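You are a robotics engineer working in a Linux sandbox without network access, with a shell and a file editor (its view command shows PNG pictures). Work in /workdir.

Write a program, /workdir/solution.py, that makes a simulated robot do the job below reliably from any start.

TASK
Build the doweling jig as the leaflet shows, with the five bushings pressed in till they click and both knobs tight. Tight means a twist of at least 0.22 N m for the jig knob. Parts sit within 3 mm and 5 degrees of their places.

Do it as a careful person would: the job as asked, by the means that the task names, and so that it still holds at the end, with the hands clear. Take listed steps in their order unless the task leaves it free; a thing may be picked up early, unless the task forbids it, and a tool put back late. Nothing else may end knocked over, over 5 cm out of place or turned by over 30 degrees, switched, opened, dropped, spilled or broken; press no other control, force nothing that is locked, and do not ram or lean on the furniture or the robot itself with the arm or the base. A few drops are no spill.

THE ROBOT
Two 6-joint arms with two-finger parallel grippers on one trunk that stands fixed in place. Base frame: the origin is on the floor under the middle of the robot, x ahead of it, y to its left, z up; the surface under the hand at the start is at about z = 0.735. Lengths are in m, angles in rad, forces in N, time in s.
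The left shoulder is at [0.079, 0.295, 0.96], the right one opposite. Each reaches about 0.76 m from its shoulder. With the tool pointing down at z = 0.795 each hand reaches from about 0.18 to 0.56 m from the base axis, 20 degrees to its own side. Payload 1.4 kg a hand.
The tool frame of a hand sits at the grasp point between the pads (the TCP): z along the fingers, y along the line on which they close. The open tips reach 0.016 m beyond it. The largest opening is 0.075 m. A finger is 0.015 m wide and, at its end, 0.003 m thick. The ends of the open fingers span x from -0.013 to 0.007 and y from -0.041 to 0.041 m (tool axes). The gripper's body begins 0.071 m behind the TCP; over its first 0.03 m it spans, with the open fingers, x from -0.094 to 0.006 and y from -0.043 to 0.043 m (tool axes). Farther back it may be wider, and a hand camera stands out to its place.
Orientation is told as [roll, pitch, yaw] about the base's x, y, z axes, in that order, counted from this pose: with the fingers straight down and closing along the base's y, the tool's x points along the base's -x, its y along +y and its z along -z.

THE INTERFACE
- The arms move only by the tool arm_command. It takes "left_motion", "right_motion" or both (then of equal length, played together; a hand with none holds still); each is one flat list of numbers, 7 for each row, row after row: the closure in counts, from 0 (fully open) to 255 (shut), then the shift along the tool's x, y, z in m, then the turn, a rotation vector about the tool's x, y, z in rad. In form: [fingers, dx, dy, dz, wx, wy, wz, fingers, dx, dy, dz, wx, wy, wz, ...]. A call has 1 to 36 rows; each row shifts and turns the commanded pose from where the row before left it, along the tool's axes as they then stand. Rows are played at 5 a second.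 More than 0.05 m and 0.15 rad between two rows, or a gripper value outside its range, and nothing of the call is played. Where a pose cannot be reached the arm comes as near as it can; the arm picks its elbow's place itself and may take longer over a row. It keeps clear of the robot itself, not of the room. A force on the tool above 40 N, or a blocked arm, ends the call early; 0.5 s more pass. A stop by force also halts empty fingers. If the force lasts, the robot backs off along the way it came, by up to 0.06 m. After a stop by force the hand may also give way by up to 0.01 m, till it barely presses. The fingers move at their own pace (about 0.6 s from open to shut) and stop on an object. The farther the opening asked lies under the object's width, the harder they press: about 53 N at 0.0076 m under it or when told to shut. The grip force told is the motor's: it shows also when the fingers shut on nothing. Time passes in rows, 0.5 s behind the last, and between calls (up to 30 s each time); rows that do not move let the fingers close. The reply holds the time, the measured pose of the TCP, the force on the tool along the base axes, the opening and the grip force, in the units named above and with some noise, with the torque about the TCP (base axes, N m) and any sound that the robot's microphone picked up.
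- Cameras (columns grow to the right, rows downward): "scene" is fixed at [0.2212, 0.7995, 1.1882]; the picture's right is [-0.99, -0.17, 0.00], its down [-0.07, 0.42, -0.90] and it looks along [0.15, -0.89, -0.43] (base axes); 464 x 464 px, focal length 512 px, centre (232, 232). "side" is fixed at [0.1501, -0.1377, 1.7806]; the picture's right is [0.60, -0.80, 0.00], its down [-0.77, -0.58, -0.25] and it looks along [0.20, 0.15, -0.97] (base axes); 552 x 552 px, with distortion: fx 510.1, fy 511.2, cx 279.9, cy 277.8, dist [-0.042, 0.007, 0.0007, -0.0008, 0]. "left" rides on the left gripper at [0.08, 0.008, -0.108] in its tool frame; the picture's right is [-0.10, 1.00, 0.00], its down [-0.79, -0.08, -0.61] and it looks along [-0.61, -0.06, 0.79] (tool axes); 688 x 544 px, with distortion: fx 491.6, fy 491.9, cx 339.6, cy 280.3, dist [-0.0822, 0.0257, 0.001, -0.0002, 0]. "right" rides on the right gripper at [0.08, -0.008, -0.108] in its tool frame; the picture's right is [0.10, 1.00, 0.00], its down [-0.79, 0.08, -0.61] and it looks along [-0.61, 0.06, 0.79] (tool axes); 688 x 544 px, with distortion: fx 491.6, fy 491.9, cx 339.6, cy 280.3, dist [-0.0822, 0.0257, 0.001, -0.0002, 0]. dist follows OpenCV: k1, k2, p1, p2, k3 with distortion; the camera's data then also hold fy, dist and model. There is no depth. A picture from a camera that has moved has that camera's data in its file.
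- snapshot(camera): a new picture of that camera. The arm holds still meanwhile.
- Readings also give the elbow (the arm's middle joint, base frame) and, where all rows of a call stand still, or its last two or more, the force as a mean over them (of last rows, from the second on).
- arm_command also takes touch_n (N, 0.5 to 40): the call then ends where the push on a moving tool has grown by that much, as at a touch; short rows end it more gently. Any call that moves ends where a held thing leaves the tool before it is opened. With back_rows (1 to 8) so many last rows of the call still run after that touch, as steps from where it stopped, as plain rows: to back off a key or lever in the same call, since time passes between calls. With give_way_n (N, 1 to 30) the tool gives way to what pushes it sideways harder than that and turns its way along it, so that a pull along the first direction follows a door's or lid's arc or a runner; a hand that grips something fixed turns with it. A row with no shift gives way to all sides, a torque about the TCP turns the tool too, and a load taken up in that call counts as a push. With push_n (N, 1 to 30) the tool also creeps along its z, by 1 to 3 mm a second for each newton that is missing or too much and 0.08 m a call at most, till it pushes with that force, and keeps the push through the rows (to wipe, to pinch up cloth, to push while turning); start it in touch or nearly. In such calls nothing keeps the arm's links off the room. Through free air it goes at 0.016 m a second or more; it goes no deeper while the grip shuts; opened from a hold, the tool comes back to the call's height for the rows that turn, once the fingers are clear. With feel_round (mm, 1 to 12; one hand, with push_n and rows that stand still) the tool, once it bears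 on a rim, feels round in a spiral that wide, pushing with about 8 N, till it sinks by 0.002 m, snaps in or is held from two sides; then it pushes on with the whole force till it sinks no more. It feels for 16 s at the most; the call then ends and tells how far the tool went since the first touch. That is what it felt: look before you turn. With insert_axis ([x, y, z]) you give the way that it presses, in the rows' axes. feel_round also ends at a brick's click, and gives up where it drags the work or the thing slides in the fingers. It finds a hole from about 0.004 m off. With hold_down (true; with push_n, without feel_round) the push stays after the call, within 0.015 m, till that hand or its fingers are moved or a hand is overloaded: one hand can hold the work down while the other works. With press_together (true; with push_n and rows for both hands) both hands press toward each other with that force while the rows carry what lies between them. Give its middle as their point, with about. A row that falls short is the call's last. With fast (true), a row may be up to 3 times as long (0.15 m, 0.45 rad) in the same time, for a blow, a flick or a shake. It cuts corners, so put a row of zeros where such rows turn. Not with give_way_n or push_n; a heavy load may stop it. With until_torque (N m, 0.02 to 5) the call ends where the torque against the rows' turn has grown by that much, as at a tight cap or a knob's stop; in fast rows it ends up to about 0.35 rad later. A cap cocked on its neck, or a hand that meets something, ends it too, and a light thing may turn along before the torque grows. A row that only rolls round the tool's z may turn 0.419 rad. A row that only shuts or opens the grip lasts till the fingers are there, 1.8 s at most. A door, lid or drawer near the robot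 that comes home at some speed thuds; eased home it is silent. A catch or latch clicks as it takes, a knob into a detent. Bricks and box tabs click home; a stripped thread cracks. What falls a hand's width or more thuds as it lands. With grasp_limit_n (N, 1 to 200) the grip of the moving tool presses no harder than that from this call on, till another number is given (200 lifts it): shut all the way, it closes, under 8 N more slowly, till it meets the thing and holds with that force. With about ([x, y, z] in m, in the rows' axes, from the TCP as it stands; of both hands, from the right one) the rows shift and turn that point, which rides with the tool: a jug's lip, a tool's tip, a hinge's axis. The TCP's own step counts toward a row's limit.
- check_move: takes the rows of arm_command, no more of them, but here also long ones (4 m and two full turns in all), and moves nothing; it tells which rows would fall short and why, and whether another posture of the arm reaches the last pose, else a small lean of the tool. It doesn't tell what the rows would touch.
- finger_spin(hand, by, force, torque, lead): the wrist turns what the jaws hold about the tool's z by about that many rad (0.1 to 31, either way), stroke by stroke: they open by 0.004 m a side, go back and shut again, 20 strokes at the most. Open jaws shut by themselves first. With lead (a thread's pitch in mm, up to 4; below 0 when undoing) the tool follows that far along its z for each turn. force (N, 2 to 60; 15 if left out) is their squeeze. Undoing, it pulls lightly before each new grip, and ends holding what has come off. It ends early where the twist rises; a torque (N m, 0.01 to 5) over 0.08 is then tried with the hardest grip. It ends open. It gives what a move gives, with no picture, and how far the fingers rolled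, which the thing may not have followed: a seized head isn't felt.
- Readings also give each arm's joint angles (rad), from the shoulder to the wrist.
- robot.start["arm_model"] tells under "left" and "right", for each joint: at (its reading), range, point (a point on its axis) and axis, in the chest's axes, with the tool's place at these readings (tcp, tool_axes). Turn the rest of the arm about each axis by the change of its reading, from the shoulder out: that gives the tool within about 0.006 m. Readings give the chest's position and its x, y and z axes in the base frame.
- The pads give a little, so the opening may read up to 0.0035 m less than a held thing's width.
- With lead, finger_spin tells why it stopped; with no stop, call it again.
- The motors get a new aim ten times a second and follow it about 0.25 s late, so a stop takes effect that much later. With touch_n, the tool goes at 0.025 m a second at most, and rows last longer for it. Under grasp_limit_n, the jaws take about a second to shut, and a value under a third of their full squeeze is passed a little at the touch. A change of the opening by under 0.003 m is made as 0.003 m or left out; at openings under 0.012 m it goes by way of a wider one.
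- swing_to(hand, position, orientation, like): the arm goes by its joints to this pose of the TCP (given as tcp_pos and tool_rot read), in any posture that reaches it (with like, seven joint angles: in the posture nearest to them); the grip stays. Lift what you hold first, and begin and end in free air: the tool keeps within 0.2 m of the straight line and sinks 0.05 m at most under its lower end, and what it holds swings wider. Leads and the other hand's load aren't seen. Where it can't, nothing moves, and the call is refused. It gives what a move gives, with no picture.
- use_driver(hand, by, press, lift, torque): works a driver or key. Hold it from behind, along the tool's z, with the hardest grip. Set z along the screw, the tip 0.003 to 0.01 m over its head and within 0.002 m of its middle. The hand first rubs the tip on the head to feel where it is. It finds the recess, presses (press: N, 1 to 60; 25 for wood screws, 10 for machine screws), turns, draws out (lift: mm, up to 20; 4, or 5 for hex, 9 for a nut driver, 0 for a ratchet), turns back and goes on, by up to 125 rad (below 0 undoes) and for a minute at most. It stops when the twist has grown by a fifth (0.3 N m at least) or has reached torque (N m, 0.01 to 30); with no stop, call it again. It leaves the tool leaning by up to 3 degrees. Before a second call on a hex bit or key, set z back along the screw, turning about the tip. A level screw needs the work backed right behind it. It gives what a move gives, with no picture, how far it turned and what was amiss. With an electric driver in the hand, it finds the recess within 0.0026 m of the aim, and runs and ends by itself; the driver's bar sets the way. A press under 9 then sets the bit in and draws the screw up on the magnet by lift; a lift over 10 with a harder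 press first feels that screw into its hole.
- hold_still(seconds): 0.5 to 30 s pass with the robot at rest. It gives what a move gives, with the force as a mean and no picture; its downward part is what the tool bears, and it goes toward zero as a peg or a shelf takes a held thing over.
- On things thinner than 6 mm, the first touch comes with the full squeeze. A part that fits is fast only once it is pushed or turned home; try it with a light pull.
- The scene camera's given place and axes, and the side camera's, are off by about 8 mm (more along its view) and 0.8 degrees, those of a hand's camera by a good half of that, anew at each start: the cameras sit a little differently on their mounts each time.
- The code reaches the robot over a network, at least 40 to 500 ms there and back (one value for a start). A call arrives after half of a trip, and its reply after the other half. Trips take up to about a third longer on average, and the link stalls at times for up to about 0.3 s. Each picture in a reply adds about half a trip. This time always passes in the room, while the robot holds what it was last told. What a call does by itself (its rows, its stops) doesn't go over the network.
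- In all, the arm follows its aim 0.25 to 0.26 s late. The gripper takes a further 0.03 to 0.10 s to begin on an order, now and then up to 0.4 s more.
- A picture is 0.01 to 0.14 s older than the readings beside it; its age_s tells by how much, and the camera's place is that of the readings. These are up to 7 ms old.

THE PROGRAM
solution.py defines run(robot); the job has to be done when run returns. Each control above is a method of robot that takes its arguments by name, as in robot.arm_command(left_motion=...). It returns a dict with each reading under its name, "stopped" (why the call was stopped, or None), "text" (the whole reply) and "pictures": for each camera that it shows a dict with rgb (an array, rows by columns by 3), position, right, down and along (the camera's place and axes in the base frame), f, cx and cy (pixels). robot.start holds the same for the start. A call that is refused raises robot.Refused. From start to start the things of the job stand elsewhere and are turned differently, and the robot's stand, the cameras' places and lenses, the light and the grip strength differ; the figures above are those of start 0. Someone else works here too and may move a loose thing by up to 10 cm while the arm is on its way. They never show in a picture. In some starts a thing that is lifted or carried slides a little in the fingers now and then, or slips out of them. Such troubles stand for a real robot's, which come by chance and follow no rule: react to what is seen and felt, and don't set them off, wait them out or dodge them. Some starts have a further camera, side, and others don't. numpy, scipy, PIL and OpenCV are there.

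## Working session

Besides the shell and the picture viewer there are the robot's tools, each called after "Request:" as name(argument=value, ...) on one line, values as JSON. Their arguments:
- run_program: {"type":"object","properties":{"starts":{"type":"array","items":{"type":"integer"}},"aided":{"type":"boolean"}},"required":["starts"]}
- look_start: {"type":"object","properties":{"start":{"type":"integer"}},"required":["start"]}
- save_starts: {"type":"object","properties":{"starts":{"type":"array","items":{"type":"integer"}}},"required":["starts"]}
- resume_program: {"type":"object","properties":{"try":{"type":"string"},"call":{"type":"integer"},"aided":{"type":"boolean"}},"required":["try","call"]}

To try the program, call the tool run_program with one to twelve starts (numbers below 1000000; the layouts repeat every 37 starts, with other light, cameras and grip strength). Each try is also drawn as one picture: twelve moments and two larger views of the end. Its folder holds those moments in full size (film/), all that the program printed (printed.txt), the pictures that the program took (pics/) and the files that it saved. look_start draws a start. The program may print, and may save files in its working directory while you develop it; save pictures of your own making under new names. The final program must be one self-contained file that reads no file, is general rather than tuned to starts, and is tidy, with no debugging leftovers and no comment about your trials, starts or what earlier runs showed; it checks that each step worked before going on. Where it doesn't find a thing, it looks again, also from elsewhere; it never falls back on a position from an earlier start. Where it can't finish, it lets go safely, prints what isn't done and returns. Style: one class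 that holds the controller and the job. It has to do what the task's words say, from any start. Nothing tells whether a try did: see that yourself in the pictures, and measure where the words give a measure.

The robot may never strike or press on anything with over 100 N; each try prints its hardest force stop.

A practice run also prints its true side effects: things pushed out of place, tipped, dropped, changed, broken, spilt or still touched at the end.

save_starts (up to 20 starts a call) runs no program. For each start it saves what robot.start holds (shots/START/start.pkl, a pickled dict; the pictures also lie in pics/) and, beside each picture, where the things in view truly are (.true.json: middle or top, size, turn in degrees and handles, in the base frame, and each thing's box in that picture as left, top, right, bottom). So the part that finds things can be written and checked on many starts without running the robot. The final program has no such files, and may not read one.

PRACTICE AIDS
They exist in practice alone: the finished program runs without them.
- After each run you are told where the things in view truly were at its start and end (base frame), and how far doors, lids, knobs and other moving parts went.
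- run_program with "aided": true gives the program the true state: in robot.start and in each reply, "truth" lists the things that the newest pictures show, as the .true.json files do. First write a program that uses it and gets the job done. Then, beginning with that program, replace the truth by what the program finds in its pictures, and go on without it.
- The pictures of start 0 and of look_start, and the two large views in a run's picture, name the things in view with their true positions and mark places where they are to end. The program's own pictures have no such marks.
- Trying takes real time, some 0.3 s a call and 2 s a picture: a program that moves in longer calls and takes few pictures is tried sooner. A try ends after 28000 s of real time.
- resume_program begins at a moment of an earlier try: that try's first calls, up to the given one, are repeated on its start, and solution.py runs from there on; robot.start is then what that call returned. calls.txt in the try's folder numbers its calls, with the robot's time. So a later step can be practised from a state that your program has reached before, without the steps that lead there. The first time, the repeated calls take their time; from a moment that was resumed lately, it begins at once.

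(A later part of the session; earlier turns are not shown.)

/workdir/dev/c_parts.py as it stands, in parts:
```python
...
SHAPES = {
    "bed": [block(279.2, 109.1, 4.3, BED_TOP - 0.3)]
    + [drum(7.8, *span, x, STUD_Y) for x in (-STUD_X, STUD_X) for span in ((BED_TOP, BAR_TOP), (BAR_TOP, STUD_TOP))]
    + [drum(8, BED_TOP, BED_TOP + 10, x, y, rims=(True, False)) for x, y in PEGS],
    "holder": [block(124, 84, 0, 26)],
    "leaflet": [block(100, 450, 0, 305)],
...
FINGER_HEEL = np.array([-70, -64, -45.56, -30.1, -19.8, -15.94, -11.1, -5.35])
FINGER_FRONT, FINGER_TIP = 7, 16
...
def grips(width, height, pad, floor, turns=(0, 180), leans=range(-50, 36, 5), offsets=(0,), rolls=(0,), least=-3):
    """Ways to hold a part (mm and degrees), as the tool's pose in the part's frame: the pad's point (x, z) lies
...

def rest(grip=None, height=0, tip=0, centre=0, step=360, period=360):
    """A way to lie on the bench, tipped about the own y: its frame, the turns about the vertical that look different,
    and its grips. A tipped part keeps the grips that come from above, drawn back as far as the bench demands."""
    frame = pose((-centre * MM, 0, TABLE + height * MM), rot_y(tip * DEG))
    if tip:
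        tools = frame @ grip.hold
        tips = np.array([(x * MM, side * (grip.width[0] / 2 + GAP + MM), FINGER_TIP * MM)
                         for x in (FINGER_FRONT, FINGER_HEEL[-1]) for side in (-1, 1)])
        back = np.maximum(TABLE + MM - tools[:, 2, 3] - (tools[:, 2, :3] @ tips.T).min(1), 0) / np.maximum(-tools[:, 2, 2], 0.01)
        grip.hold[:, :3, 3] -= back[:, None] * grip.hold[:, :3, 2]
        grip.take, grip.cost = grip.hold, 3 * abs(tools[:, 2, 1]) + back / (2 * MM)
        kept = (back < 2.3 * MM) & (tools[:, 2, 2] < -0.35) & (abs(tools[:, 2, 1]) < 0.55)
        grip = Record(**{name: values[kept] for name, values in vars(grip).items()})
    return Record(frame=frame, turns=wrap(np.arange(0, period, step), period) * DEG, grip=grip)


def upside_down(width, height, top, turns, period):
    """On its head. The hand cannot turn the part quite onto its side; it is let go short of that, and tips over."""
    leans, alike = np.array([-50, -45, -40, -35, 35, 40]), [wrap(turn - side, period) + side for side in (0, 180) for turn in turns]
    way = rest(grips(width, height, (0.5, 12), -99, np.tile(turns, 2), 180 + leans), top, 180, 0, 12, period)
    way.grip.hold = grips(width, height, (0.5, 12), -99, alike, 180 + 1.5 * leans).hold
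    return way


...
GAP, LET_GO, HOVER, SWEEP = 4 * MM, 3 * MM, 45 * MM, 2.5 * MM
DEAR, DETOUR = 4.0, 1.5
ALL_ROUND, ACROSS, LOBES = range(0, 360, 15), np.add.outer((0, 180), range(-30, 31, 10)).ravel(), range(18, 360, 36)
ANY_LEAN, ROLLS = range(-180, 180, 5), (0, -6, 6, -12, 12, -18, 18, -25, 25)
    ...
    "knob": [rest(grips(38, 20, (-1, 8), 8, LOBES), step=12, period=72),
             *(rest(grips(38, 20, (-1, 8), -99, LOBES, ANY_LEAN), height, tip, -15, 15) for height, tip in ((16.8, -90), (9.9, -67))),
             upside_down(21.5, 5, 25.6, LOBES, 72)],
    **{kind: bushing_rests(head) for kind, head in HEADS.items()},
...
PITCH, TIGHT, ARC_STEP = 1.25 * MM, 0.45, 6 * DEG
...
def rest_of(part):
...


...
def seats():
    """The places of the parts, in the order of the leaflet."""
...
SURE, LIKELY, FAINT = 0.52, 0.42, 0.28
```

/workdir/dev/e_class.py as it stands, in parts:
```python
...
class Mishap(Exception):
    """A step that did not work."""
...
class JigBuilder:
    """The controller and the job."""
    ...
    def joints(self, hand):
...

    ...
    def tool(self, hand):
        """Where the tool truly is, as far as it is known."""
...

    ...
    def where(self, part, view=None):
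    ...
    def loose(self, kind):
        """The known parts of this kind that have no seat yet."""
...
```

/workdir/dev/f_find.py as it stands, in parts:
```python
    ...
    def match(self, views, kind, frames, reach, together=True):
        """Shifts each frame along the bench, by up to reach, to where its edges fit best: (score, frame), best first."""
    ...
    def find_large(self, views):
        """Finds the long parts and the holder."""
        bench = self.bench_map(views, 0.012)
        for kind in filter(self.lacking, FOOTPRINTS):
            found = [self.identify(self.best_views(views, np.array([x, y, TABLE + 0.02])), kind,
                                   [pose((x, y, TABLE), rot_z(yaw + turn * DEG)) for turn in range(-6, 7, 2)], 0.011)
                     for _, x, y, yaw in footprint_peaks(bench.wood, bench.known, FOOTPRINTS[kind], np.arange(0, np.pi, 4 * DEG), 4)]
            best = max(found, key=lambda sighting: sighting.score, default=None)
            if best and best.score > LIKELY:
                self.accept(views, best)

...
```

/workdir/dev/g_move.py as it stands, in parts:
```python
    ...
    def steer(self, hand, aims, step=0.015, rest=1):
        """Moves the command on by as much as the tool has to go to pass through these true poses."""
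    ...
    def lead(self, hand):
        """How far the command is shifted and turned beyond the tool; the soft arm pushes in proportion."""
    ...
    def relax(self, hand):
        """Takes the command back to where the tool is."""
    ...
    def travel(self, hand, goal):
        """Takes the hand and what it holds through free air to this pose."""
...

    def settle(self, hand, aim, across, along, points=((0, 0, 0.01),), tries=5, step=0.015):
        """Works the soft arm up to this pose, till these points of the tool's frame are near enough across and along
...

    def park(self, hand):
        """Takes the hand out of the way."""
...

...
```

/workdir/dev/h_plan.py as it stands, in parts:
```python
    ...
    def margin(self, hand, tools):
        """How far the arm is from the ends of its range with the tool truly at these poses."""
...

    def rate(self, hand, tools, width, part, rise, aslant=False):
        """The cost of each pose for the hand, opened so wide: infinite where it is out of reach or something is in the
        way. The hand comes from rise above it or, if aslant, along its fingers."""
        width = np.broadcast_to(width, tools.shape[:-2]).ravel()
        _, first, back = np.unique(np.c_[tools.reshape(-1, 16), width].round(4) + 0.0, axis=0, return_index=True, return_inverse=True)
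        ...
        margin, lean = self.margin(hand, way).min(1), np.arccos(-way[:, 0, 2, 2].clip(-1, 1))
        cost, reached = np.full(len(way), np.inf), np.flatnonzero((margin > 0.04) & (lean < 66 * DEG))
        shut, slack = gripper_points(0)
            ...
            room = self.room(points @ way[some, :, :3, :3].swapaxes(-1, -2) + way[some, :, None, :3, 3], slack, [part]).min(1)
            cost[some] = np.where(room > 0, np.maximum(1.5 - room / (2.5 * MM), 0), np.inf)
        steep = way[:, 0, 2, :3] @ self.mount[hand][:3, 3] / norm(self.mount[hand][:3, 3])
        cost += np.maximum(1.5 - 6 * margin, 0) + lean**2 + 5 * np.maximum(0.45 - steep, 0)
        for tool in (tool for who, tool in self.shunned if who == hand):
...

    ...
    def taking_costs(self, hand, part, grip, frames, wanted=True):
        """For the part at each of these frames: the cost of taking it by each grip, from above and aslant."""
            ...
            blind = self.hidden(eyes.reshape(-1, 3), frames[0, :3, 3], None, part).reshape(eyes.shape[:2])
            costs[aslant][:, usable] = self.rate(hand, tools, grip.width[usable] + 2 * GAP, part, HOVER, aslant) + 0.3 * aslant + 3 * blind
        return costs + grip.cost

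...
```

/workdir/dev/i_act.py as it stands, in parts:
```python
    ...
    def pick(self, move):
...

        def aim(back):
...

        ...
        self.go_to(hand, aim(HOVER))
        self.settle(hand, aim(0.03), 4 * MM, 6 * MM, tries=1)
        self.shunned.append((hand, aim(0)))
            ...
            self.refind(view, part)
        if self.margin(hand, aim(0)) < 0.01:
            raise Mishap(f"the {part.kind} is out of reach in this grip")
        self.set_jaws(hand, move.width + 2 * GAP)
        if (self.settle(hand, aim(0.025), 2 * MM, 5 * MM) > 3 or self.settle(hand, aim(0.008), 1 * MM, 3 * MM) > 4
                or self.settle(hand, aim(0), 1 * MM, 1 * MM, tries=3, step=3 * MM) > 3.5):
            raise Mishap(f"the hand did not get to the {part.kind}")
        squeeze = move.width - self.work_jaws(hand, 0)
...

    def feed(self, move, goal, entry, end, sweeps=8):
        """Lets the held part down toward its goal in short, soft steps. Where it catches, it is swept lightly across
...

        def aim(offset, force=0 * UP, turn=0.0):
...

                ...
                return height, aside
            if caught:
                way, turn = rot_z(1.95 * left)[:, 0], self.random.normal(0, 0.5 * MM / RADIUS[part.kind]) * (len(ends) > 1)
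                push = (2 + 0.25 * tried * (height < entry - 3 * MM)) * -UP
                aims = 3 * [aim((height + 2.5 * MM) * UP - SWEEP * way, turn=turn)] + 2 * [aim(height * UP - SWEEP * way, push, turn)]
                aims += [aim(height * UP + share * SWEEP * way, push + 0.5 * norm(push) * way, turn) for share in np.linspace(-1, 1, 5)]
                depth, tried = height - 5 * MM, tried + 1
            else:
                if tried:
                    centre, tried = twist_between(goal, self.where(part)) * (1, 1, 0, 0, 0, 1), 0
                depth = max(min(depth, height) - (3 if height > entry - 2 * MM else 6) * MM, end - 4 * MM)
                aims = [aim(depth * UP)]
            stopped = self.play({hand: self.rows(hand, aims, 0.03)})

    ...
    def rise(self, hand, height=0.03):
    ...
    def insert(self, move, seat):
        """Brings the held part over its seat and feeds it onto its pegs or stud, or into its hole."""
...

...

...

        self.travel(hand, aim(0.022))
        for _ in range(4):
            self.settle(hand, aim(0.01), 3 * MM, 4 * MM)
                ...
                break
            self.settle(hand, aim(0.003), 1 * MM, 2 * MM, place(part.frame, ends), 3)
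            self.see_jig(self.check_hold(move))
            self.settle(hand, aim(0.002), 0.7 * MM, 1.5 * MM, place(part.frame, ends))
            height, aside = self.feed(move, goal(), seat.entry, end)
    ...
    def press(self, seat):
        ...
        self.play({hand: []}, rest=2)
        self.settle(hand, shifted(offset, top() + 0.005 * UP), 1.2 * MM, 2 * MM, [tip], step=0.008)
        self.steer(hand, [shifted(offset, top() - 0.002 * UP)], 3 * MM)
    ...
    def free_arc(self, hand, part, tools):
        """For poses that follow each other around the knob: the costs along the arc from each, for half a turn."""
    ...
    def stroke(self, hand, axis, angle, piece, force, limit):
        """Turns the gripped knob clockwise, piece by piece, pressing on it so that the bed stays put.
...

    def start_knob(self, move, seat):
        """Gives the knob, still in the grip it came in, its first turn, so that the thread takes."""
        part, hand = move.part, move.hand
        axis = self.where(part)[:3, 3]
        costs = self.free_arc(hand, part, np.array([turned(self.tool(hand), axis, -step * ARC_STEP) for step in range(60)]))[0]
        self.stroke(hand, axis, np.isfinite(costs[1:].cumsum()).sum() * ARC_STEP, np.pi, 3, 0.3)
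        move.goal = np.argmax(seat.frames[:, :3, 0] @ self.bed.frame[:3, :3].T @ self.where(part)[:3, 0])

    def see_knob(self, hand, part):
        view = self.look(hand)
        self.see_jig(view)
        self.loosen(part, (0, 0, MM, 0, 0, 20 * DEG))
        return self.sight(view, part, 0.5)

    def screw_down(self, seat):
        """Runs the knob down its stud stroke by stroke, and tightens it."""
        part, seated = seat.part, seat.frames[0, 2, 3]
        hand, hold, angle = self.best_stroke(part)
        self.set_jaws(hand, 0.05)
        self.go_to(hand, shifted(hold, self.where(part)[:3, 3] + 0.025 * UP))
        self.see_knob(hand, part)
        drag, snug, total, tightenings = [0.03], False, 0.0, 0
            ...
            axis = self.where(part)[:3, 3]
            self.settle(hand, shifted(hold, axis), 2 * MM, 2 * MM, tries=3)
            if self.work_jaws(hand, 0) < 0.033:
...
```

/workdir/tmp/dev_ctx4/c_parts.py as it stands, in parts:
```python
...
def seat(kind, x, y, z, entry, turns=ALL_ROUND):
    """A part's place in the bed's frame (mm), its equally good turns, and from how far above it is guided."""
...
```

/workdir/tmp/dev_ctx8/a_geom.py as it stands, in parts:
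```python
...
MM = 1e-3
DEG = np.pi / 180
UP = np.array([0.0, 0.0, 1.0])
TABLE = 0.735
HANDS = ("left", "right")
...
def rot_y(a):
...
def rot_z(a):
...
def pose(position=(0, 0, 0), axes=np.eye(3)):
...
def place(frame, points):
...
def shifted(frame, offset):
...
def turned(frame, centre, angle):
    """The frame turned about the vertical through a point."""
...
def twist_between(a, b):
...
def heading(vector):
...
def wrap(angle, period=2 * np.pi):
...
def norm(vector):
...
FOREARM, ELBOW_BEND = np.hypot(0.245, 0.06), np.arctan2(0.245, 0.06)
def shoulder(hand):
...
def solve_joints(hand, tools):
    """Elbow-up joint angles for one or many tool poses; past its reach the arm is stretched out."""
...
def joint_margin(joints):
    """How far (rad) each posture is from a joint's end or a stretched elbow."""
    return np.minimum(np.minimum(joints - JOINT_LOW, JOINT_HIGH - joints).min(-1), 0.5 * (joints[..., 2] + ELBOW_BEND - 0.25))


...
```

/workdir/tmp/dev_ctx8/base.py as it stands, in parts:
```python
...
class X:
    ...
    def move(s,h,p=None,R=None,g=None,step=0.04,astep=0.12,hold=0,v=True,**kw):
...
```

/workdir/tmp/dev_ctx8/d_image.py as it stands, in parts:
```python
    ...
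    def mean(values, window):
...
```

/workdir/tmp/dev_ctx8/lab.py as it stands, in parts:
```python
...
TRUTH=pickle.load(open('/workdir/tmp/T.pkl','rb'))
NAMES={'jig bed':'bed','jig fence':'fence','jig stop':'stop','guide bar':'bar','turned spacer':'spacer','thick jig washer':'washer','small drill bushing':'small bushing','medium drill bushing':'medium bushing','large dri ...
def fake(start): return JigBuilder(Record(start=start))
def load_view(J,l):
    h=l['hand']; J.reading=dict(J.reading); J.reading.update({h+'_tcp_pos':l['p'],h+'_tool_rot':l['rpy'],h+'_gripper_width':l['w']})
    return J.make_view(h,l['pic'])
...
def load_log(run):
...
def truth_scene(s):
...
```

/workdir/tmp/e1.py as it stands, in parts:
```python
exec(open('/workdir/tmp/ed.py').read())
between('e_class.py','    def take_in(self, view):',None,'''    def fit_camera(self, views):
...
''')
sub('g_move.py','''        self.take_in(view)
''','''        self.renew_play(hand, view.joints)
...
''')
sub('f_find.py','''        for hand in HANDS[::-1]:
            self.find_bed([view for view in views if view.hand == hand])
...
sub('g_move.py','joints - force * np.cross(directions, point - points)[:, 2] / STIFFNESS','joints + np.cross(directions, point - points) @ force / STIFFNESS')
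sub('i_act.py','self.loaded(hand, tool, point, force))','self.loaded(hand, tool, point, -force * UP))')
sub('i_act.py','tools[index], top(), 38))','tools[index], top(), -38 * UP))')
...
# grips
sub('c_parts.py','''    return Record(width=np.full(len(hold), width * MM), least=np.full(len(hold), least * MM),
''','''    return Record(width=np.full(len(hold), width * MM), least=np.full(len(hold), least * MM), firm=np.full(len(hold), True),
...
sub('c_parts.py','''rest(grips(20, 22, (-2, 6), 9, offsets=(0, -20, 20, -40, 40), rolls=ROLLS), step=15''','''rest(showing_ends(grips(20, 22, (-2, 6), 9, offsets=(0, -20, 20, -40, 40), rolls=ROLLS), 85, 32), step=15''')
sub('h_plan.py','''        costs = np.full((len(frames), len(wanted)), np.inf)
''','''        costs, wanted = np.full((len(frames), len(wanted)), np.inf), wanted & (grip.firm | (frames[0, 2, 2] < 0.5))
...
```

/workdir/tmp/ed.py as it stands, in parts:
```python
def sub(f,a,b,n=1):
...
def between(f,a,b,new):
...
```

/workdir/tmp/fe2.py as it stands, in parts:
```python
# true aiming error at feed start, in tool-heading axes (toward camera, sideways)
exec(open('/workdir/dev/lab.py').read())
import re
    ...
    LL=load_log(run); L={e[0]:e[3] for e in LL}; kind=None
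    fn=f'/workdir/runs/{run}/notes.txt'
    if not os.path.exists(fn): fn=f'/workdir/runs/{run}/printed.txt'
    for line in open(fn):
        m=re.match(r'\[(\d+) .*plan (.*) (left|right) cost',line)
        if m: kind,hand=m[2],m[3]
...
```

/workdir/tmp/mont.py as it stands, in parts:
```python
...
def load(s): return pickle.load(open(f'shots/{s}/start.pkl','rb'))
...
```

```bash
cd /workdir && export OMP_NUM_THREADS=1; cat > tmp/kn.py <<'E'
exec(open('/workdir/dev/lab.py').read())
import re
for run in sys.argv[1:]:
    L={e[0]:e for e in load_log(run)}
    fn=f'/workdir/runs/{run}/notes.txt'
    if not os.path.exists(fn): fn=f'/workdir/runs/{run}/printed.txt'
    for line in open(fn):
        m=re.match(r'\[(\d+) .*plan (.*) (left|right) cost',line)
        if m: kind,hand=m[2],m[3]
        m=re.match(r'\[(\d+) .*stroke (\S+) F3 ',line)
        if m:
            n=int(m[1]); s=''
            for k in range(n-5,n+1):
                o=L[k][3]
                if hand+'_tcp_pos' not in o: continue
                T=[t for t in o.get('truth') or [] if t['name']=='jig knob' and t['centre'][2]>.8]
                t=min(T,key=lambda t:norm(np.subtract(t['centre'],o[hand+'_tcp_pos']))) if T else None
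                s+=f" | {o[hand+'_tcp_pos'][2]*1000:.1f} F{o[hand+'_force'][2]} "+(f"{t['centre'][2]*1000:.0f}" if t else '')
            print(run,m[2],s)
E
python3 tmp/kn.py $(ls runs | grep "^0\(17\|18\|19\|21\)")
```

```text
018_start2 167/168  | 871.3 F-0.6 859 | 867.6 F1.7 855 | 867.0 F2.9 855 | 867.6 F2.3 855 | 867.9 F0.5 855
018_start2 66/66  | 874.5 F0.5 859 | 872.0 F-0.8 857 | 870.7 F0.8 856 | 870.0 F1.0 855 | 871.3 F4.3 855 | 871.5 F-2.3 855
018_start9 130/132  | 875.5 F0.4 860 | 873.0 F0.1 857 | 871.4 F0.7 856 | 870.6 F0.9 855 | 870.5 F1.3 855 | 871.0 F-0.8 855
018_start9 40/42  | 867.2 F4.3 855 | 866.9 F4.6 855 | 866.6 F6.7 855 | 866.9 F4.4 855 | 871.5 F2.0 855 | 871.9 F0.0 855
019_start10 101/102  | 872.4 F0.0 858 | 870.4 F1.2 855 | 869.7 F2.4 855 | 871.9 F3.5 855 | 872.7 F-0.5 855
019_start10 131/132  | 871.5 F-0.1 860 | 870.7 F-0.6 859 | 868.1 F-0.2 857 | 866.6 F3.7 855 | 868.8 F3.0 855 | 869.1 F0.8 855
019_start12 78/78  | 877.5 F-1.1 857 | 875.3 F-0.9 855 | 874.0 F2.6 855 | 871.3 F2.2 855 | 872.2 F-2.5 855
019_start12 78/78  | 872.0 F1.9 857 | 872.0 F4.5 857 | 871.8 F4.7 857 | 871.9 F1.3 857 | 872.3 F3.0 855 | 872.8 F-0.1 855
019_start15 168/168  | 870.3 F-0.1 859 | 868.4 F0.0 858 | 867.4 F0.5 857 | 865.5 F1.9 855 | 866.4 F2.0 855 | 866.6 F-1.4 855
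019_start15 158/162  | 869.8 F0.7 858 | 869.6 F-0.1 858 | 867.3 F0.5 855 | 867.2 F1.9 856 | 868.1 F2.0 855 | 868.9 F-0.9 856
019_start21 137/138  | 873.0 F-0.5 859 | 870.9 F0.0 856 | 868.9 F-0.2 855 | 868.2 F1.4 855 | 868.7 F0.2 855
019_start21 134/138  | 872.0 F0.2 859 | 869.1 F0.7 856 | 868.0 F3.6 855 | 867.3 F2.7 855 | 868.3 F5.7 855 | 869.0 F-0.2 855
019_start22 179/180  | 869.0 F0.1 858 | 866.5 F0.8 855 | 866.5 F4.5 855 | 866.6 F3.4 855 | 866.8 F0.5 855
019_start22 160/162  | 870.3 F3.5 857 | 869.6 F5.0 856 | 869.4 F4.1 856 | 869.1 F2.4 855 | 866.3 F4.8 855 | 867.2 F-0.1 855
019_start7 108/108  | 869.3 F-0.5 858 | 868.5 F0.0 857 | 866.3 F1.6 855 | 865.7 F3.3 855 | 866.6 F1.9 855 | 866.8 F0.0 855
019_start7 147/150  | 864.5 F2.0 857 | 864.4 F4.4 857 | 864.2 F7.3 857 | 864.5 F3.4 857 | 868.2 F2.1 857 | 868.3 F-0.7 857
021_start16 179/180  | 870.9 F-0.5 858 | 870.3 F0.6 857 | 870.0 F3.1 857 | 870.1 F2.0 857 | 869.6 F2.5 855 | 869.9 F-1.9 855
021_start16 76/78  | 868.5 F0.1 859 | 867.2 F0.5 857 | 865.3 F-0.2 855 | 865.1 F0.7 855 | 876.3 F0.3 855 | 876.6 F-0.7 855
021_start18 72/72  | 871.0 F-1.6 863 | 868.6 F0.7 861 | 865.0 F0.0 857 | 862.6 F2.7 855 | 863.4 F2.6 855 | 864.0 F0.0 855
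021_start18 173/174  | 866.1 F-0.1 858 | 866.0 F0.0 859 | 863.9 F1.0 857 | 862.9 F-0.7 855 | 863.0 F2.2 855 | 864.0 F2.5 856
021_start19 120/120  | 874.5 F0.0 858 | 873.4 F0.0 857 | 873.2 F2.1 857 | 872.4 F2.5 857 | 872.6 F0.2 857 | 873.5 F-0.1 857
021_start19 125/126  | 876.0 F-0.9 862 | 875.9 F1.1 862 | 871.9 F-0.5 858 | 869.6 F3.2 855 | 868.9 F1.3 855 | 869.5 F0.3 855
021_start19 34/36  | 873.9 F-0.6 858 | 874.0 F-1.1 858 | 872.0 F0.0 857 | 870.0 F4.7 855 | 869.6 F3.1 855 | 870.3 F1.4 855
021_start23 132/132  | 875.1 F-0.3 859 | 874.9 F-0.6 859 | 872.7 F2.7 857 | 872.9 F1.5 857 | 873.6 F2.8 856 | 874.1 F-0.5 857
021_start23 180/180  | 871.5 F-0.6 860 | 870.4 F0.3 859 | 868.2 F1.7 857 | 868.2 F4.4 857 | 866.6 F1.7 855 | 866.5 F-0.6 855
021_start4 180/180  | 874.8 F-0.2 859 | 874.2 F1.2 858 | 871.7 F2.6 856 | 870.4 F5.6 856 | 870.0 F4.5 855 | 870.9 F-0.7 855
021_start4 178/180  | 872.7 F0.1 859 | 871.1 F0.0 857 | 869.3 F1.2 856 | 868.3 F3.1 855 | 868.3 F3.2 855 | 868.7 F0.2 855
```

```bash
cd /workdir && export OMP_NUM_THREADS=1; cat > tmp/p1.py <<'E'
exec(open('/workdir/dev/lab.py').read())
J=JigBuilder.__new__(JigBuilder); vars(J).update(pickle.load(open('/workdir/runs/021_start11/cp632.pkl','rb')))
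for p in J.parts: p.shape=SHAPES.get(p.kind,p.shape); print(p.kind,J.where(p)[:3,3]/MM, heading(J.where(p)[:3,0])/DEG, J.where(p)[:3,2])
p=J.loose('small bushing')[0]; g=rest_of(p).grip
for h in HANDS: print(h,np.isfinite(J.taking_costs(h,p,g,p.frame[None])).sum())
for k in 'holder','bed','leaflet':
    keep=J.parts; J.parts=[q for q in keep if q.kind!=k]
    print('without',k,[np.isfinite(J.taking_costs(h,p,g,p.frame[None])).sum() for h in HANDS]); J.parts=keep
for s in 11,3,28:
    print(s,[(t['name'][:12],t['centre'],t['yaw']) for t in TRUTH[s]])
E
python3 tmp/p1.py; ls shots | tr '\n' ' '; ls runs/021_start11/pics | head -30
```

```text
bed [ 425.04 -190.42  735.27] -96.50390215485015 [-0.  0.  1.]
leaflet [ 649.19 -227.5   715.56] 0.0 [0.42 0.   0.91]
holder [472.21  41.86 735.  ] 84.0 [0. 0. 1.]
small bushing [524.6   -3.27 743.31] -57.29028605315404 [ 0.53 -0.83  0.19]
knob [ 392.64 -414.79  735.  ] -33.12665045501241 [0. 0. 1.]
washer [ 465.51 -483.64  735.01] 0.0014776297979238017 [-0.  0.  1.]
washer [ 368.48 -465.16  735.02] 0.0068728368056804245 [-0.  0.  1.]
knob [ 230.71 -236.86  735.  ] 17.74669908997519 [0. 0. 1.]
stop [ 417.99 -119.23  767.83] -6.914949476015864 [-0.  0.  1.]
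fence [ 452.49 -193.05  767.31] 83.45649358440336 [-0.  0.  1.]
spacer [430.02 -79.65 767.3 ] -96.5041624372677 [-0.  0.  1.]
spacer [ 404.74 -299.15  767.36] 98.49614135485547 [-0.  0.  1.]
bar [ 417.86 -189.93  807.56] 83.47963445534921 [-0.  0.  1.]
small bushing [ 424.14 -127.98  826.67] -51.503926911003106 [-0.  0.  1.]
medium bushing [ 421.3  -157.02  827.55] 8.49613050881847 [-0.  0.  1.]
large bushing [ 417.8  -189.9   827.27] -51.503927780366425 [-0.  0.  1.]
medium bushing [ 414.1  -222.69  827.26] 83.49609784514985 [-0.  0.  1.]
left 0
right 0
without holder [np.int64(100), np.int64(138)]
without bed [np.int64(0), np.int64(0)]
without leaflet [np.int64(0), np.int64(0)]
11 [('jig bed', [0.432, -0.19, 0.79], -97.0), ('jig fence', [0.555, -0.149, 0.751], -88.0), ('jig stop', [0.518, -0.387, 0.749], -20.0), ('guide bar', [0.307, -0.187, 0.745], -94.0), ('turned space', [0.358, 0.006, 0.755], -49.0), ('thick jig wa', [0.374, -0.465, 0.739], 169.0), ('turned space', [0.395, 0.091, 0.755], 170.0), ('thick jig wa', [0.472, -0.483, 0.739], -81.0), ('small drill ', [0.529, 0.0, 0.743], 122.0), ('medium drill', [0.368, 0.139, 0.744], -29.0), ('large drill ', [0.603, 0.085, 0.748], -9.0), ('medium drill', [0.299, 0.009, 0.744], -116.0), ('small drill ', [0.319, 0.089, 0.743], 20.0), ('jig knob', [0.237, -0.238, 0.748], 17.0), ('jig knob', [0.399, -0.415, 0.748], -177.0), ('knob stile', [0.365, 0.527, 0.756], 83.0)]
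3 [('jig bed', [0.582, -0.09, 0.79], -97.0), ('jig fence', [0.683, -0.102, 0.751], -96.0), ('jig stop', [0.69, -0.32, 0.749], -162.0), ('guide bar', [0.424, -0.109, 0.745], 69.0), ('turned space', [0.521, 0.197, 0.755], 164.0), ('thick jig wa', [0.443, -0.294, 0.739], -137.0), ('turned space', [0.488, 0.276, 0.755], 32.0), ('thick jig wa', [0.365, -0.305, 0.739], 50.0), ('small drill ', [0.478, 0.136, 0.743], -145.0), ('medium drill', [0.5, 0.084, 0.744], -94.0), ('large drill ', [0.725, 0.097, 0.748], -112.0), ('medium drill', [0.718, -0.223, 0.744], -29.0), ('small drill ', [0.582, 0.203, 0.743], 95.0), ('jig knob', [0.554, -0.291, 0.748], 177.0), ('jig knob', [0.494, -0.392, 0.748], 39.0), ('raised panel', [0.516, 0.41, 0.746], -93.0)]
28 [('jig bed', [0.481, -0.24, 0.79], -97.0), ('jig fence', [0.598, -0.186, 0.751], -88.0), ('jig stop', [0.438, -0.477, 0.749], -117.0), ('guide bar', [0.362, -0.227, 0.745], -98.0), ('turned space', [0.382, 0.003, 0.755], -146.0), ('thick jig wa', [0.282, -0.345, 0.739], 147.0), ('turned space', [0.428, 0.081, 0.755], 170.0), ('thick jig wa', [0.607, -0.396, 0.739], 107.0), ('small drill ', [0.291, -0.281, 0.743], 15.0), ('medium drill', [0.706, 0.006, 0.744], 173.0), ('large drill ', [0.296, -0.161, 0.748], 102.0), ('medium drill', [0.647, 0.0, 0.744], -51.0), ('small drill ', [0.637, -0.273, 0.743], -94.0), ('jig knob', [0.52, -0.486, 0.748], 156.0), ('jig knob', [0.349, -0.409, 0.748], 175.0), ('knob stile', [0.415, 0.477, 0.756], 83.0)]
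0 1 10 11 12 13 14 15 16 17 18 19 2 20 21 22 23 24 25 26 27 28 29 3 30 31 32 33 34 35 36 4 5 6 7 8 9 000_left.json
000_left.png
000_right.json
000_right.png
000_scene.json
000_scene.png
000_side.json
000_side.png
002_left.json
002_left.png
003_right.json
003_right.png
006_left.json
006_left.png
007_right.json
007_right.png
010_left.json
010_left.png
011_right.json
011_right.png
013_left.json
013_left.png
014_right.json
014_right.png
017_left.json
017_left.png
018_right.json
018_right.png
020_left.json
020_left.png
```

```bash
cd /workdir && export OMP_NUM_THREADS=1; cat > tmp/p2.py <<'E'
exec(open('/workdir/dev/lab.py').read())
def built(s):
    J=truth_scene(s)
    for S in seats()[:5]:
        p=[p for p in J.parts if p.kind==S.kind and p.parent is None][0]; p.parent=J.bed; p.frame=S.frames[0]
    return J
for s,kind,xy in (3,'large bushing',(.725,.097)),(3,'medium bushing',(.718,-.223)),(28,'medium bushing',(.706,.006)):
  for J,name in (truth_scene(s),'early'),(built(s),'built'):
    p=min(J.parts,key=lambda p:norm(p.frame[:2,3]-xy)); g=rest_of(p).grip; f0=p.frame.copy()
    for h in HANDS:
        inward=(shoulder(h)-f0[:3,3])*(1,1,0); inward/=norm(inward)
        for d in np.arange(0,.08,.003):
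            p.frame=shifted(f0,inward*d); c=J.taking_costs(h,p,g,p.frame[None])
            if np.isfinite(c).any(): break
        i=np.unravel_index(c.argmin(),c.shape); t=p.frame@g.take[i[2]]
        print(s,kind,name,h,'needs',round(d*1000),'mm; lean',round(np.arccos(-t[2,2])/DEG),'roll',round(np.arcsin(t[2,1])/DEG),'firm',g.firm[i[2]],solve_joints(h,t)/DEG)
    p.frame=f0
E
python3 tmp/p2.py; python3 - <<'E'
import pickle,numpy as np
T=pickle.load(open('/workdir/tmp/T.pkl','rb'))
R=[]
for s in range(37):
    for t in T[s]:
        if 'stile' in t['name'] or 'panel' in t['name']: continue
        c=t['centre']; d=min(np.hypot(c[0]-.06,c[1]-y) for y in(.3,-.3)); R.append((round(d,3),s,t['name'],c[:2],t['yaw']))
for r in sorted(R)[::-1][:22]: print(r)
E
```

```text
3 large bushing early left needs 6 mm; lean 50 roll 0 firm True [-16.06  80.18 -54.32 -75.71  -4.55  -3.83]
3 large bushing early right needs 78 mm; lean 50 roll 0 firm True [ 24.84  89.97 -76.24 -54.73  31.6   31.08]
3 large bushing built left needs 6 mm; lean 50 roll 0 firm True [-16.06  80.18 -54.32 -75.71  -4.55  -3.83]
3 large bushing built right needs 78 mm; lean 50 roll 0 firm True [ 24.84  89.97 -76.24 -54.73  31.6   31.08]
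3 medium bushing early left needs 78 mm; lean 30 roll -29 firm True [ -45.76   88.63  -76.24   -3.6    28.28 -166.61]
3 medium bushing early right needs 6 mm; lean 40 roll 10 firm True [  9.62  79.13 -56.21 -59.17 -17.86 -38.12]
3 medium bushing built left needs 78 mm; lean 30 roll -29 firm True [ -45.76   88.63  -76.24   -3.6    28.28 -166.61]
3 medium bushing built right needs 9 mm; lean 50 roll 0 firm False [ -0.17  80.57 -54.59 -65.52  33.55  33.81]
28 medium bushing early left needs 18 mm; lean 52 roll -10 firm True [-24.79  82.93 -56.3  -78.19   6.32  17.51]
28 medium bushing early right needs 30 mm; lean 50 roll 0 firm False [ 25.34  82.09 -55.5  -76.56  -1.79  -1.51]
28 medium bushing built left needs 18 mm; lean 52 roll -10 firm True [-24.79  82.93 -56.3  -78.19   6.32  17.51]
28 medium bushing built right needs 30 mm; lean 50 roll 0 firm False [ 25.34  82.09 -55.5  -76.56  -1.79  -1.51]
(np.float64(0.71), 28, 'medium drill bushing', [0.706, 0.006], 173.0)
(np.float64(0.695), 3, 'large drill bushing', [0.725, 0.097], -112.0)
(np.float64(0.663), 34, 'medium drill bushing', [0.701, 0.132], 40.0)
(np.float64(0.663), 27, 'medium drill bushing', [0.667, -0.033], -56.0)
(np.float64(0.662), 3, 'medium drill bushing', [0.718, -0.223], -29.0)
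(np.float64(0.662), 1, 'medium drill bushing', [0.688, 0.091], -34.0)
(np.float64(0.659), 28, 'medium drill bushing', [0.647, 0.0], -51.0)
(np.float64(0.654), 3, 'jig fence', [0.683, -0.102], -96.0)
(np.float64(0.653), 34, 'medium drill bushing', [0.705, 0.195], 99.0)
(np.float64(0.652), 30, 'large drill bushing', [0.643, -0.009], 56.0)
(np.float64(0.652), 5, 'medium drill bushing', [0.686, 0.119], -5.0)
(np.float64(0.648), 27, 'turned spacer', [0.676, -0.099], 53.0)
(np.float64(0.635), 15, 'medium drill bushing', [0.633, -0.027], -177.0)
(np.float64(0.633), 2, 'thick jig washer', [0.618, 0.002], -108.0)
(np.float64(0.63), 3, 'jig stop', [0.69, -0.32], -162.0)
(np.float64(0.629), 19, 'medium drill bushing', [0.655, 0.096], -101.0)
(np.float64(0.62), 34, 'jig fence', [0.655, -0.124], -85.0)
(np.float64(0.62), 18, 'small drill bushing', [0.649, 0.105], 78.0)
(np.float64(0.62), 17, 'turned spacer', [0.614, -0.021], -178.0)
(np.float64(0.62), 4, 'thick jig washer', [0.622, -0.561], 5.0)
(np.float64(0.615), 18, 'thick jig washer', [0.675, -0.296], -62.0)
(np.float64(0.614), 4, 'small drill bushing', [0.632, -0.076], 90.0)
```

```bash
cd /workdir && for d in runs/01[789]* runs/021*; do f=$d/notes.txt; [ -f $f ] || f=$d/printed.txt; grep -B2 "MISHAP.*slipped" $f | cut -c1-250 | sed "s|^|$d |"; done; for d in runs/01[789]* runs/021*; do f=$d/notes.txt; [ -f $f ] || f=$d/printed.txt; grep "SLID" $f | cut -c1-150 | sed "s|^|${d#runs/} |"; done | head -60; cat runs/01[789]*/printed.txt runs/021*/notes.txt | grep "found \(bar\|fence\|holder\)" | awk '{print $4,$5}' | sort -k1,1 -k2,2n | awk '{a[$1]=a[$1]" "$2} END{for(k in a) print k,a[k]}'
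```

```text
runs/017_start1 [294 492s]   picked bar width 37.4/38 57.7
runs/017_start1 [295 493s]   ! arm_command stopped in row 4 (right hand): the held thing left the tool; the commanded pose is now the measured one ['stopped in row 4 (right hand): the held thing left the tool; the commanded pose is now the measured one']
runs/017_start1 [296 495s] MISHAP the bar slipped out
runs/018_start9 [87 147s]   picked spacer width 0.0/30 41.8
runs/018_start9 Trying again: the spacer slipped out.
runs/018_start9 [87 147s] MISHAP the spacer slipped out
runs/021_start16 [359 669s]   picked large bushing width 12.6/23 0.0
runs/021_start16 [360 670s]   ! arm_command stopped in row 1 (right hand): the held thing left the tool; the commanded pose is now the measured one ['stopped in row 1 (right hand): the held thing left the tool; the commanded pose is now the measured one']
runs/021_start16 [360 670s] MISHAP the large bushing slipped out
019_start10 [754 1205s]   SLID [ 6.79 -0.32 -5.76] [-0.07  7.89 -0.05] TRUE [0.356, 0.02, 0.772] y-71.0 t69
019_start12 [662 974s]   SLID [ 1.05 -0.22 -1.55] [-0.84  2.71 -0.67] TRUE [0.418, -0.102, 0.849] y-156.0 t7
019_start12 [753 1121s]   SLID [ 4.55 -0.5  -4.66] [-7.55  8.1  -3.64] TRUE [0.331, 0.329, 0.775] y6.0 t81
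019_start15 [881 1589s]   SLID [ 6.85 -0.39 -0.71] [ 0.58  1.72 -0.02] TRUE [0.405, -0.289, 0.861] y-37.0 t0
019_start16 [308 542s]   SLID [ 0.28 -2.7   1.11] [-0.66 12.6  -0.51] TRUE [0.38, -0.156, 0.851] y-163.0 t7
019_start16 [455 828s]   SLID [-3.36 -2.08 -2.51] [ -0.58 -27.22  -2.52] TRUE [0.365, -0.159, 0.845] y-113.0 t28
019_start16 [499 908s]   SLID [-0.77 -1.86 -2.71] [-0.85 -9.05 -1.42] TRUE [0.368, -0.166, 0.845] y-120.0 t10
019_start19 [757 1229s]   SLID [0.15 0.08 0.53] [  0.21 -15.34   0.12] TRUE [0.487, -0.027, 0.86] y-149.0 t18
019_start21 [629 958s]   SLID [ 1.89  0.08 -0.33] [-0.52  6.84 -0.42] TRUE [0.368, 0.088, 0.779] y19.0 t79
019_start22 [1353 2173s]   SLID [-0.1   0.17  0.8 ] [-0.88 -0.41  4.08] TRUE [0.412, -0.296, 0.865] y162.0 t0
019_start4 [318 521s]   SLID [ 1.59 -1.04  0.57] [-0.83 13.56 -0.52] TRUE [0.593, 0.096, 0.774] y-81.0 t74
019_start7 [646 1049s]   SLID [ 4.85 -0.56 -7.14] [-0.21  3.85 -0.17] TRUE [0.349, 0.042, 0.775] y17.0 t80
021_start11 [153 266s]   SLID [-0.89 -0.09 -0.22] [ 0.27  4.35 -0.02] TRUE [0.436, -0.08, 0.878] y-125.0 t4
021_start16 [431 820s]   SLID [-5.78 -0.44 -5.78] [-11.75 -10.81   1.6 ] TRUE [0.316, 0.015, 0.779] y-98.0 t93
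021_start19 [856 1458s]   SLID [-7.45  0.15  0.57] [  0.57 -16.78   0.39] TRUE [0.414, 0.099, 0.785] y-12.0 t55
021_start19 [885 1522s]   SLID [-5.4  -0.36 -0.19] [ -0.21 -28.83  -1.03] TRUE [0.458, -0.246, 0.869] y74.0 t54
021_start19 [888 1526s]   SLID [-9.45  0.26 -2.65] [ -0.64 -19.6    0.28] TRUE [0.459, -0.241, 0.858] y81.0 t25
021_start19 [917 1568s]   SLID [-5.06 -0.54  0.26] [  0.25 -28.27  -0.97] TRUE [0.457, -0.245, 0.868] y73.0 t53
021_start19 [920 1573s]   SLID [-9.77  0.32 -3.23] [ -0.86 -20.76   0.15] TRUE [0.458, -0.241, 0.86] y81.0 t25
021_start19 [943 1614s]   SLID [1.53 0.3  2.35] [-0.78  7.1   0.67] TRUE [0.46, -0.249, 0.861] y83.0 t9
fence  0.45 0.46 0.72 0.78 0.88 0.91 0.92 1.3 1.31 1.31 1.39 1.4 1.42 1.44 1.45 1.5 1.52 1.52 1.52 1.54 1.56 1.57 1.6 1.61 1.62 1.62 1.63 1.64 1.71
holder  0.83 0.84 0.86 0.93 1.25 1.26 1.31 1.35 1.35 1.35 1.37 1.38 1.4 1.42 1.43 1.43 1.44 1.44 1.45 1.47 1.49 1.49 1.5 1.5 1.58 1.6
bar  0.78 0.79 0.79 0.87 0.9 1.05 1.07 1.09 1.14 1.2 1.24 1.26 1.29 1.32 1.34 1.35 1.4 1.4 1.41 1.44 1.44 1.45 1.45 1.45 1.46 1.46 1.47
```

```bash
cd /workdir && awk 'NR%4==0' tmp/mem.txt | tail -26 | tr '\n' ';'; echo; ls -l --time-style=+%H:%M runs/021*/notes.txt runs/021*/printed.txt | awk '{print $6,$7}'; for s in 11 23; do ls -l --time-style=+%H:%M runs/021_start$s/cp*.pkl | awk '{printf "%s %s; ", $6,substr($7,length($7)-7)}'; echo; done; ls runs/021_start23/pics/*.png | wc -l; df -h /workdir | tail -1; du -sh runs
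```

```text
07:27:26 370 0.17;07:31:26 580 0.50;07:35:27 494 1.94;07:39:27 494 2.09;07:43:27 397 1.20;07:47:27 1749 4.24;07:51:28 1163 1.90;07:55:28 1363 0.71;07:59:28 1403 0.43;08:03:28 1404 0.58;08:07:29 1412 0.76;08:11:29 1421 0.89;08:15:29 1419 0.56;08:19:29 1286 0.66;08:23:29 1278 0.14;08:27:30 1282 0.29;08:31:30 1285 0.28;08:35:30 1280 0.14;08:39:30 1294 0.09;08:43:31 1324 0.06;08:47:31 1137 0.01;08:51:31 786 0.13;08:55:31 557 0.00;08:59:31 535 0.10;09:03:31 357 0.35;09:07:32 376 0.22;
08:19 runs/021_start11/notes.txt
08:19 runs/021_start11/printed.txt
08:49 runs/021_start16/notes.txt
08:49 runs/021_start16/printed.txt
09:00 runs/021_start18/notes.txt
09:00 runs/021_start18/printed.txt
08:54 runs/021_start19/notes.txt
08:54 runs/021_start19/printed.txt
08:51 runs/021_start23/notes.txt
08:51 runs/021_start23/printed.txt
08:43 runs/021_start4/notes.txt
08:43 runs/021_start4/printed.txt
07:50 p018.pkl; 07:51 p053.pkl; 07:55 p139.pkl; 08:00 p233.pkl; 08:03 p309.pkl; 08:06 p379.pkl; 08:08 p439.pkl; 08:11 p490.pkl; 08:15 p562.pkl; 08:19 p632.pkl; 
07:48 p022.pkl; 07:49 p052.pkl; 07:53 p135.pkl; 07:56 p178.pkl; 07:58 p244.pkl; 08:01 p305.pkl; 08:03 p343.pkl; 08:06 p387.pkl; 08:08 p434.pkl; 08:11 p492.pkl; 08:15 p573.pkl; 08:18 p628.pkl; 08:20 p668.pkl; 08:37 p818.pkl; 
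109
/dev/vda        252G  7.4G   74G  10% /
5.4G	runs
```

```bash
cd /workdir && rm -rf tmp/dev_ctx9 && cp -r dev tmp/dev_ctx9 && cat > tmp/e2.py <<'E'
exec(open('/workdir/tmp/ed.py').read())
# settle with growing allowance
between('g_move.py','    def settle(self','    def park(','''    def settle(self, hand, aim, across, along, points=((0, 0, 0.01),), step=0.015):
        """Works the soft arm up to this pose, till these points of the tool's frame are near enough across and along
        the vertical. Each try allows a little more. Returns whether it got there."""
        for allowed in np.linspace(1, 3, 9):
            miss = place(self.tool(hand), points) - place(aim, points)
            if norm(self.lead(hand)[:3]) > 0.014:
                self.relax(hand)
                raise Mishap(f"something is in the way of the {hand} hand")
            if np.hypot(miss[:, 0], miss[:, 1]).max() < allowed * across and abs(miss[:, 2]).max() < allowed * along:
                return True
            self.steer(hand, [aim], step)
        return False

''')
sub('i_act.py','self.settle(hand, aim(0.03), 4 * MM, 6 * MM, tries=1)','self.settle(hand, aim(0.03), 5 * MM, 6 * MM)')
between('i_act.py','        if (self.settle(hand, aim(0.025)','            raise Mishap(f"the hand did not get','''        if not (self.settle(hand, aim(0.025), 2 * MM, 5 * MM) and self.settle(hand, aim(0.008), MM, 3 * MM)
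                and self.settle(hand, aim(0), MM, MM, step=3 * MM)):
''')
sub('i_act.py','self.settle(hand, aim(0.003), 1 * MM, 2 * MM, place(part.frame, ends), 3)','self.settle(hand, aim(0.003), 1.2 * MM, 2 * MM, place(part.frame, ends))')
sub('i_act.py','self.settle(hand, aim(0.002), 0.7 * MM, 1.5 * MM, place(part.frame, ends))','self.settle(hand, aim(0.002), 0.6 * MM, 1.5 * MM, place(part.frame, ends))')
sub('i_act.py','self.settle(hand, shifted(hold, axis), 2 * MM, 2 * MM, tries=3)','self.settle(hand, shifted(hold, axis), 2 * MM, 2 * MM)')
sub('i_act.py','1.2 * MM, 2 * MM, [tip], step=0.008)','MM, 2 * MM, [tip], 0.008)')
# feed
sub('i_act.py','entry, end, sweeps=8)','entry, end, sweeps=5)')
sub('i_act.py','''            if caught:
                way, turn''','''            if height < entry - 3 * MM:
                centre = (centre + np.r_[offsets[:, :2].mean(0), 0, 0, 0, twist_between(goal, self.where(part))[5]]) / 2
            if caught:
                way, turn''')
sub('i_act.py','push = (2 + 0.25 * tried * (height < entry - 3 * MM)) * -UP','push = (2.5 + 0.4 * tried * (height < entry - 3 * MM)) * -UP')
sub('i_act.py','push + 0.5 * norm(push) * way','push + 0.3 * norm(push) * way')
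sub('i_act.py','''                if tried:
                    centre, tried = twist_between(goal, self.where(part)) * (1, 1, 0, 0, 0, 1), 0
                depth = max(min(depth, height) - (3 if height > entry - 2 * MM else 6) * MM, end - 4 * MM)
                aims = [aim(depth * UP)]
''','''                depth = max(min(depth, height) - (3 if height > entry - 2 * MM else 6) * MM, end - 4 * MM)
                aims, tried = [aim(depth * UP)], tried * (height > entry - 3 * MM)
''')
sub('i_act.py','''        self.travel(hand, aim(0.022))
        for _ in range(4):''','''        self.travel(hand, aim(0.022))
        for _ in range(5):''')
# knob
between('i_act.py','    def start_knob(','    def see_knob(','''    def start_knob(self, move, seat):
        """Gives the knob, still in the grip it came in, its first turn, and tries by a light pull whether the thread
        has taken; if not, it is set on anew."""
        part, hand = move.part, move.hand
        for left in range(2, -1, -1):
            axis = self.where(part)[:3, 3]
            costs = self.free_arc(hand, part, np.array([turned(self.tool(hand), axis, -step * ARC_STEP) for step in range(60)]))[0]
            self.stroke(hand, axis, (costs[1:] < LAST_RESORT).cumprod().sum() * ARC_STEP, np.pi, 4, 0.3)
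            if not left or self.holds_fast(hand):
                break
            self.rise(hand, 0.015)
            self.insert(move, seat)
        move.goal = np.argmax(seat.frames[:, :3, 0] @ self.bed.frame[:3, :3].T @ self.where(part)[:3, 0])

    def holds_fast(self, hand):
        """Whether what the hand grips withstands a light pull."""
        before = self.tool(hand)
        self.steer(hand, [shifted(before, 0.012 * UP)], 4 * MM)
        return self.tool(hand)[2, 3] < before[2, 3] + 4.5 * MM

''')
sub('c_parts.py','''             *(rest(grips(38, 20, (-1, 8), -99, LOBES, ANY_LEAN), height, tip, -15, 15) for height, tip in ((16.8, -90), (9.9, -67))),
''','''             *(rest(grips(38, 20, (-1, 8), -99, LOBES, ANY_LEAN), height, tip, -15, 15, spin=spin)
               for height, tip in ((8.7, -54), (20, -90)) for spin in (0, 24, 48)),
''')
between('c_parts.py','def rest(grip','def upside_down(','''def rest(grip, height=0, tip=0, centre=0, step=360, period=360, spin=0):
    """A way to lie on the bench, spun about the own z and tipped about y: its frame, the turns about the vertical that
    look different, and its grips. A tipped part keeps the grips that come from above, raised as the bench demands."""
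    frame = pose((-centre * MM, 0, TABLE + height * MM), rot_y(tip * DEG) @ rot_z(spin * DEG))
    if tip:
        tools = frame @ grip.hold
        tips = np.array([(x * MM, side * (grip.width[0] / 2 + GAP + MM), FINGER_TIP * MM)
                         for x in (FINGER_FRONT, FINGER_HEEL[-1]) for side in (-1, 1)])
        lift = np.maximum(TABLE + MM - tools[:, 2, 3] - (tools[:, 2, :3] @ tips.T).min(1), 0)
        back = lift * -tools[:, 2, 2]
        grip.hold[:, :3, 3] += lift[:, None] * frame[2, :3]
        grip.take, grip.cost = grip.hold, 3 * abs(tools[:, 2, 1]) + lift / (1.2 * MM)
        kept = (back < 2.3 * MM) & (lift < 4 * MM) & (tools[:, 2, 2] < -0.35) & (abs(tools[:, 2, 1]) < 0.55)
        grip = Record(**{name: values[kept] for name, values in vars(grip).items()})
    return Record(frame=frame, turns=wrap(np.arange(0, period, step), period) * DEG, grip=grip)


''')
sub('c_parts.py','DEAR, DETOUR = 4.0, 1.5','DEAR, DETOUR, LAST_RESORT = 4.0, 1.5, 15.0')
sub('a_geom.py','0.5 * (joints[..., 2] + ELBOW_BEND - 0.25))','0.4 * (joints[..., 2] + ELBOW_BEND).clip(0)**2)')
sub('h_plan.py','''        way. The hand comes''','''        way, and very high where it only just gets there. The hand comes''')
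sub('h_plan.py','(margin > 0.04) & (lean','(margin > 0.015) & (lean')
sub('h_plan.py','''np.where(room > 0, np.maximum(1.5 - room / (2.5 * MM), 0), np.inf)''','''np.select([room > 0, room > -4 * MM], [np.maximum(1.5 - room / (2.5 * MM), 0), LAST_RESORT - 2 * room / MM], np.inf)''')
sub('h_plan.py','cost += np.maximum(1.5 - 6 * margin, 0) +','cost += np.maximum(1.5 - 6 * margin, 0) + (margin < 0.04) * (LAST_RESORT - 200 * margin) +')
sub('i_act.py','if self.margin(hand, aim(0)) < 0.01:','if self.margin(hand, aim(0)) < 0.005:')
sub('f_find.py','if best and best.score > LIKELY:','if best and best.score > SURE:')
E
python3 tmp/e2.py; grep -n "isfinite\|isinf" dev/[g-j]_*.py
```

```text
dev/g_move.py:151:            options += [(costs[index], hand, index, eyes[index]) for index in np.flatnonzero(np.isfinite(costs))]
dev/h_plan.py:68:            costs += np.isinf(np.roll(costs, 3, 0)) + 0.5 * np.isinf(np.roll(costs, 6, 0))
dev/h_plan.py:76:            total = self.placing_costs(hand, part, grip, frames, rise, np.isfinite(first)) + first + np.reshape(onward, (-1, 1))
dev/h_plan.py:102:            if not np.isfinite(list(costs.values())).any() or way is not ways[0] and best.cost < 2 * DEAR:
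dev/h_plan.py:104:            last = {hand: self.placing_costs(hand, part, way.grip, goals, rise, np.isfinite(way.grip.cost)).min(0) for hand in HANDS}
dev/h_plan.py:111:                    onward = np.min([(self.taking_costs(hand, part, way.grip, frames, np.isfinite(last[hand]))[0] + last[hand]).min(1)
dev/i_act.py:105:        besides = [beside for beside in besides if np.isfinite(self.rate(move.hand, beside[None], OPEN, move.part, 0))]
dev/i_act.py:272:            if np.isfinite(cost) and joint_margin(self.loaded(hand, tools[index], top(), -38 * UP)) > 0.02:
dev/j_job.py:31:            if not np.isfinite(move.cost):
```

```bash
cd /workdir && cat > tmp/e3.py <<'E'
exec(open('/workdir/tmp/ed.py').read())
sub('h_plan.py','def rate(self, hand, tools, width, part, rise, aslant=False):','def rate(self, hand, tools, width, part, rise, aslant=False, leeway=0):')
between('h_plan.py','''        way, and very high where''','''        width = np.broadcast_to''','''        way, unless some leeway allows it as a last resort. The hand comes from rise above it or, if aslant, along its
        fingers."""
''')
sub('h_plan.py','(margin > 0.015) & (lean','(margin > 0.04 - 0.025 * leeway) & (lean')
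sub('h_plan.py','[room > 0, room > -4 * MM]','[room > 0, room > -4 * MM * leeway]')
sub('h_plan.py','''            costs[aslant][:, usable] = self.rate(hand, tools, grip.width[usable] + 2 * GAP, part, HOVER, aslant) + 0.3 * aslant + 3 * blind
''','''            cost = self.rate(hand, tools, grip.width[usable] + 2 * GAP, part, HOVER, aslant, len(frames) == 1)
            costs[aslant][:, usable] = cost + 0.3 * aslant + 3 * blind
''')
sub('i_act.py','(costs[1:] < LAST_RESORT).cumprod().sum()','np.isfinite(costs[1:].cumsum()).sum()')
E
python3 tmp/e3.py; export OMP_NUM_THREADS=1; sed -i 's/if np.isfinite(c).any(): break/if np.isfinite(c).any(): break/; s/.firm.,g.firm\[i\[2\]\]/"firm",g.firm[i[2]],"cost",round(c.min(),1)/' tmp/p2.py; python3 tmp/p2.py | grep built; python3 tmp/p1.py | grep "^left\|^right"
```

```text
3 large bushing built left needs 0 mm; lean 50 roll 0 firm True cost 15.1 [-16.07  84.44 -63.05 -71.23  -4.54  -3.82]
3 large bushing built right needs 78 mm; lean 50 roll 0 firm True cost inf [ 24.84  89.97 -76.24 -54.73  31.6   31.08]
3 medium bushing built left needs 78 mm; lean 32 roll -29 firm True cost inf [ -45.38   88.66  -76.24    6.99   25.66 -162.11]
3 medium bushing built right needs 0 mm; lean 45 roll 0 firm False cost 24.7 [  2.81  80.74 -56.59 -65.54  19.52  20.76]
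28 medium bushing built left needs 6 mm; lean 54 roll -20 firm True cost 19.8 [-22.17  87.24 -63.37 -78.08  -2.97  22.29]
28 medium bushing built right needs 9 mm; lean 54 roll 20 firm True cost 19.6 [ 25.91  86.96 -62.99 -77.41 -11.39 -32.76]
left 12
right 56
```

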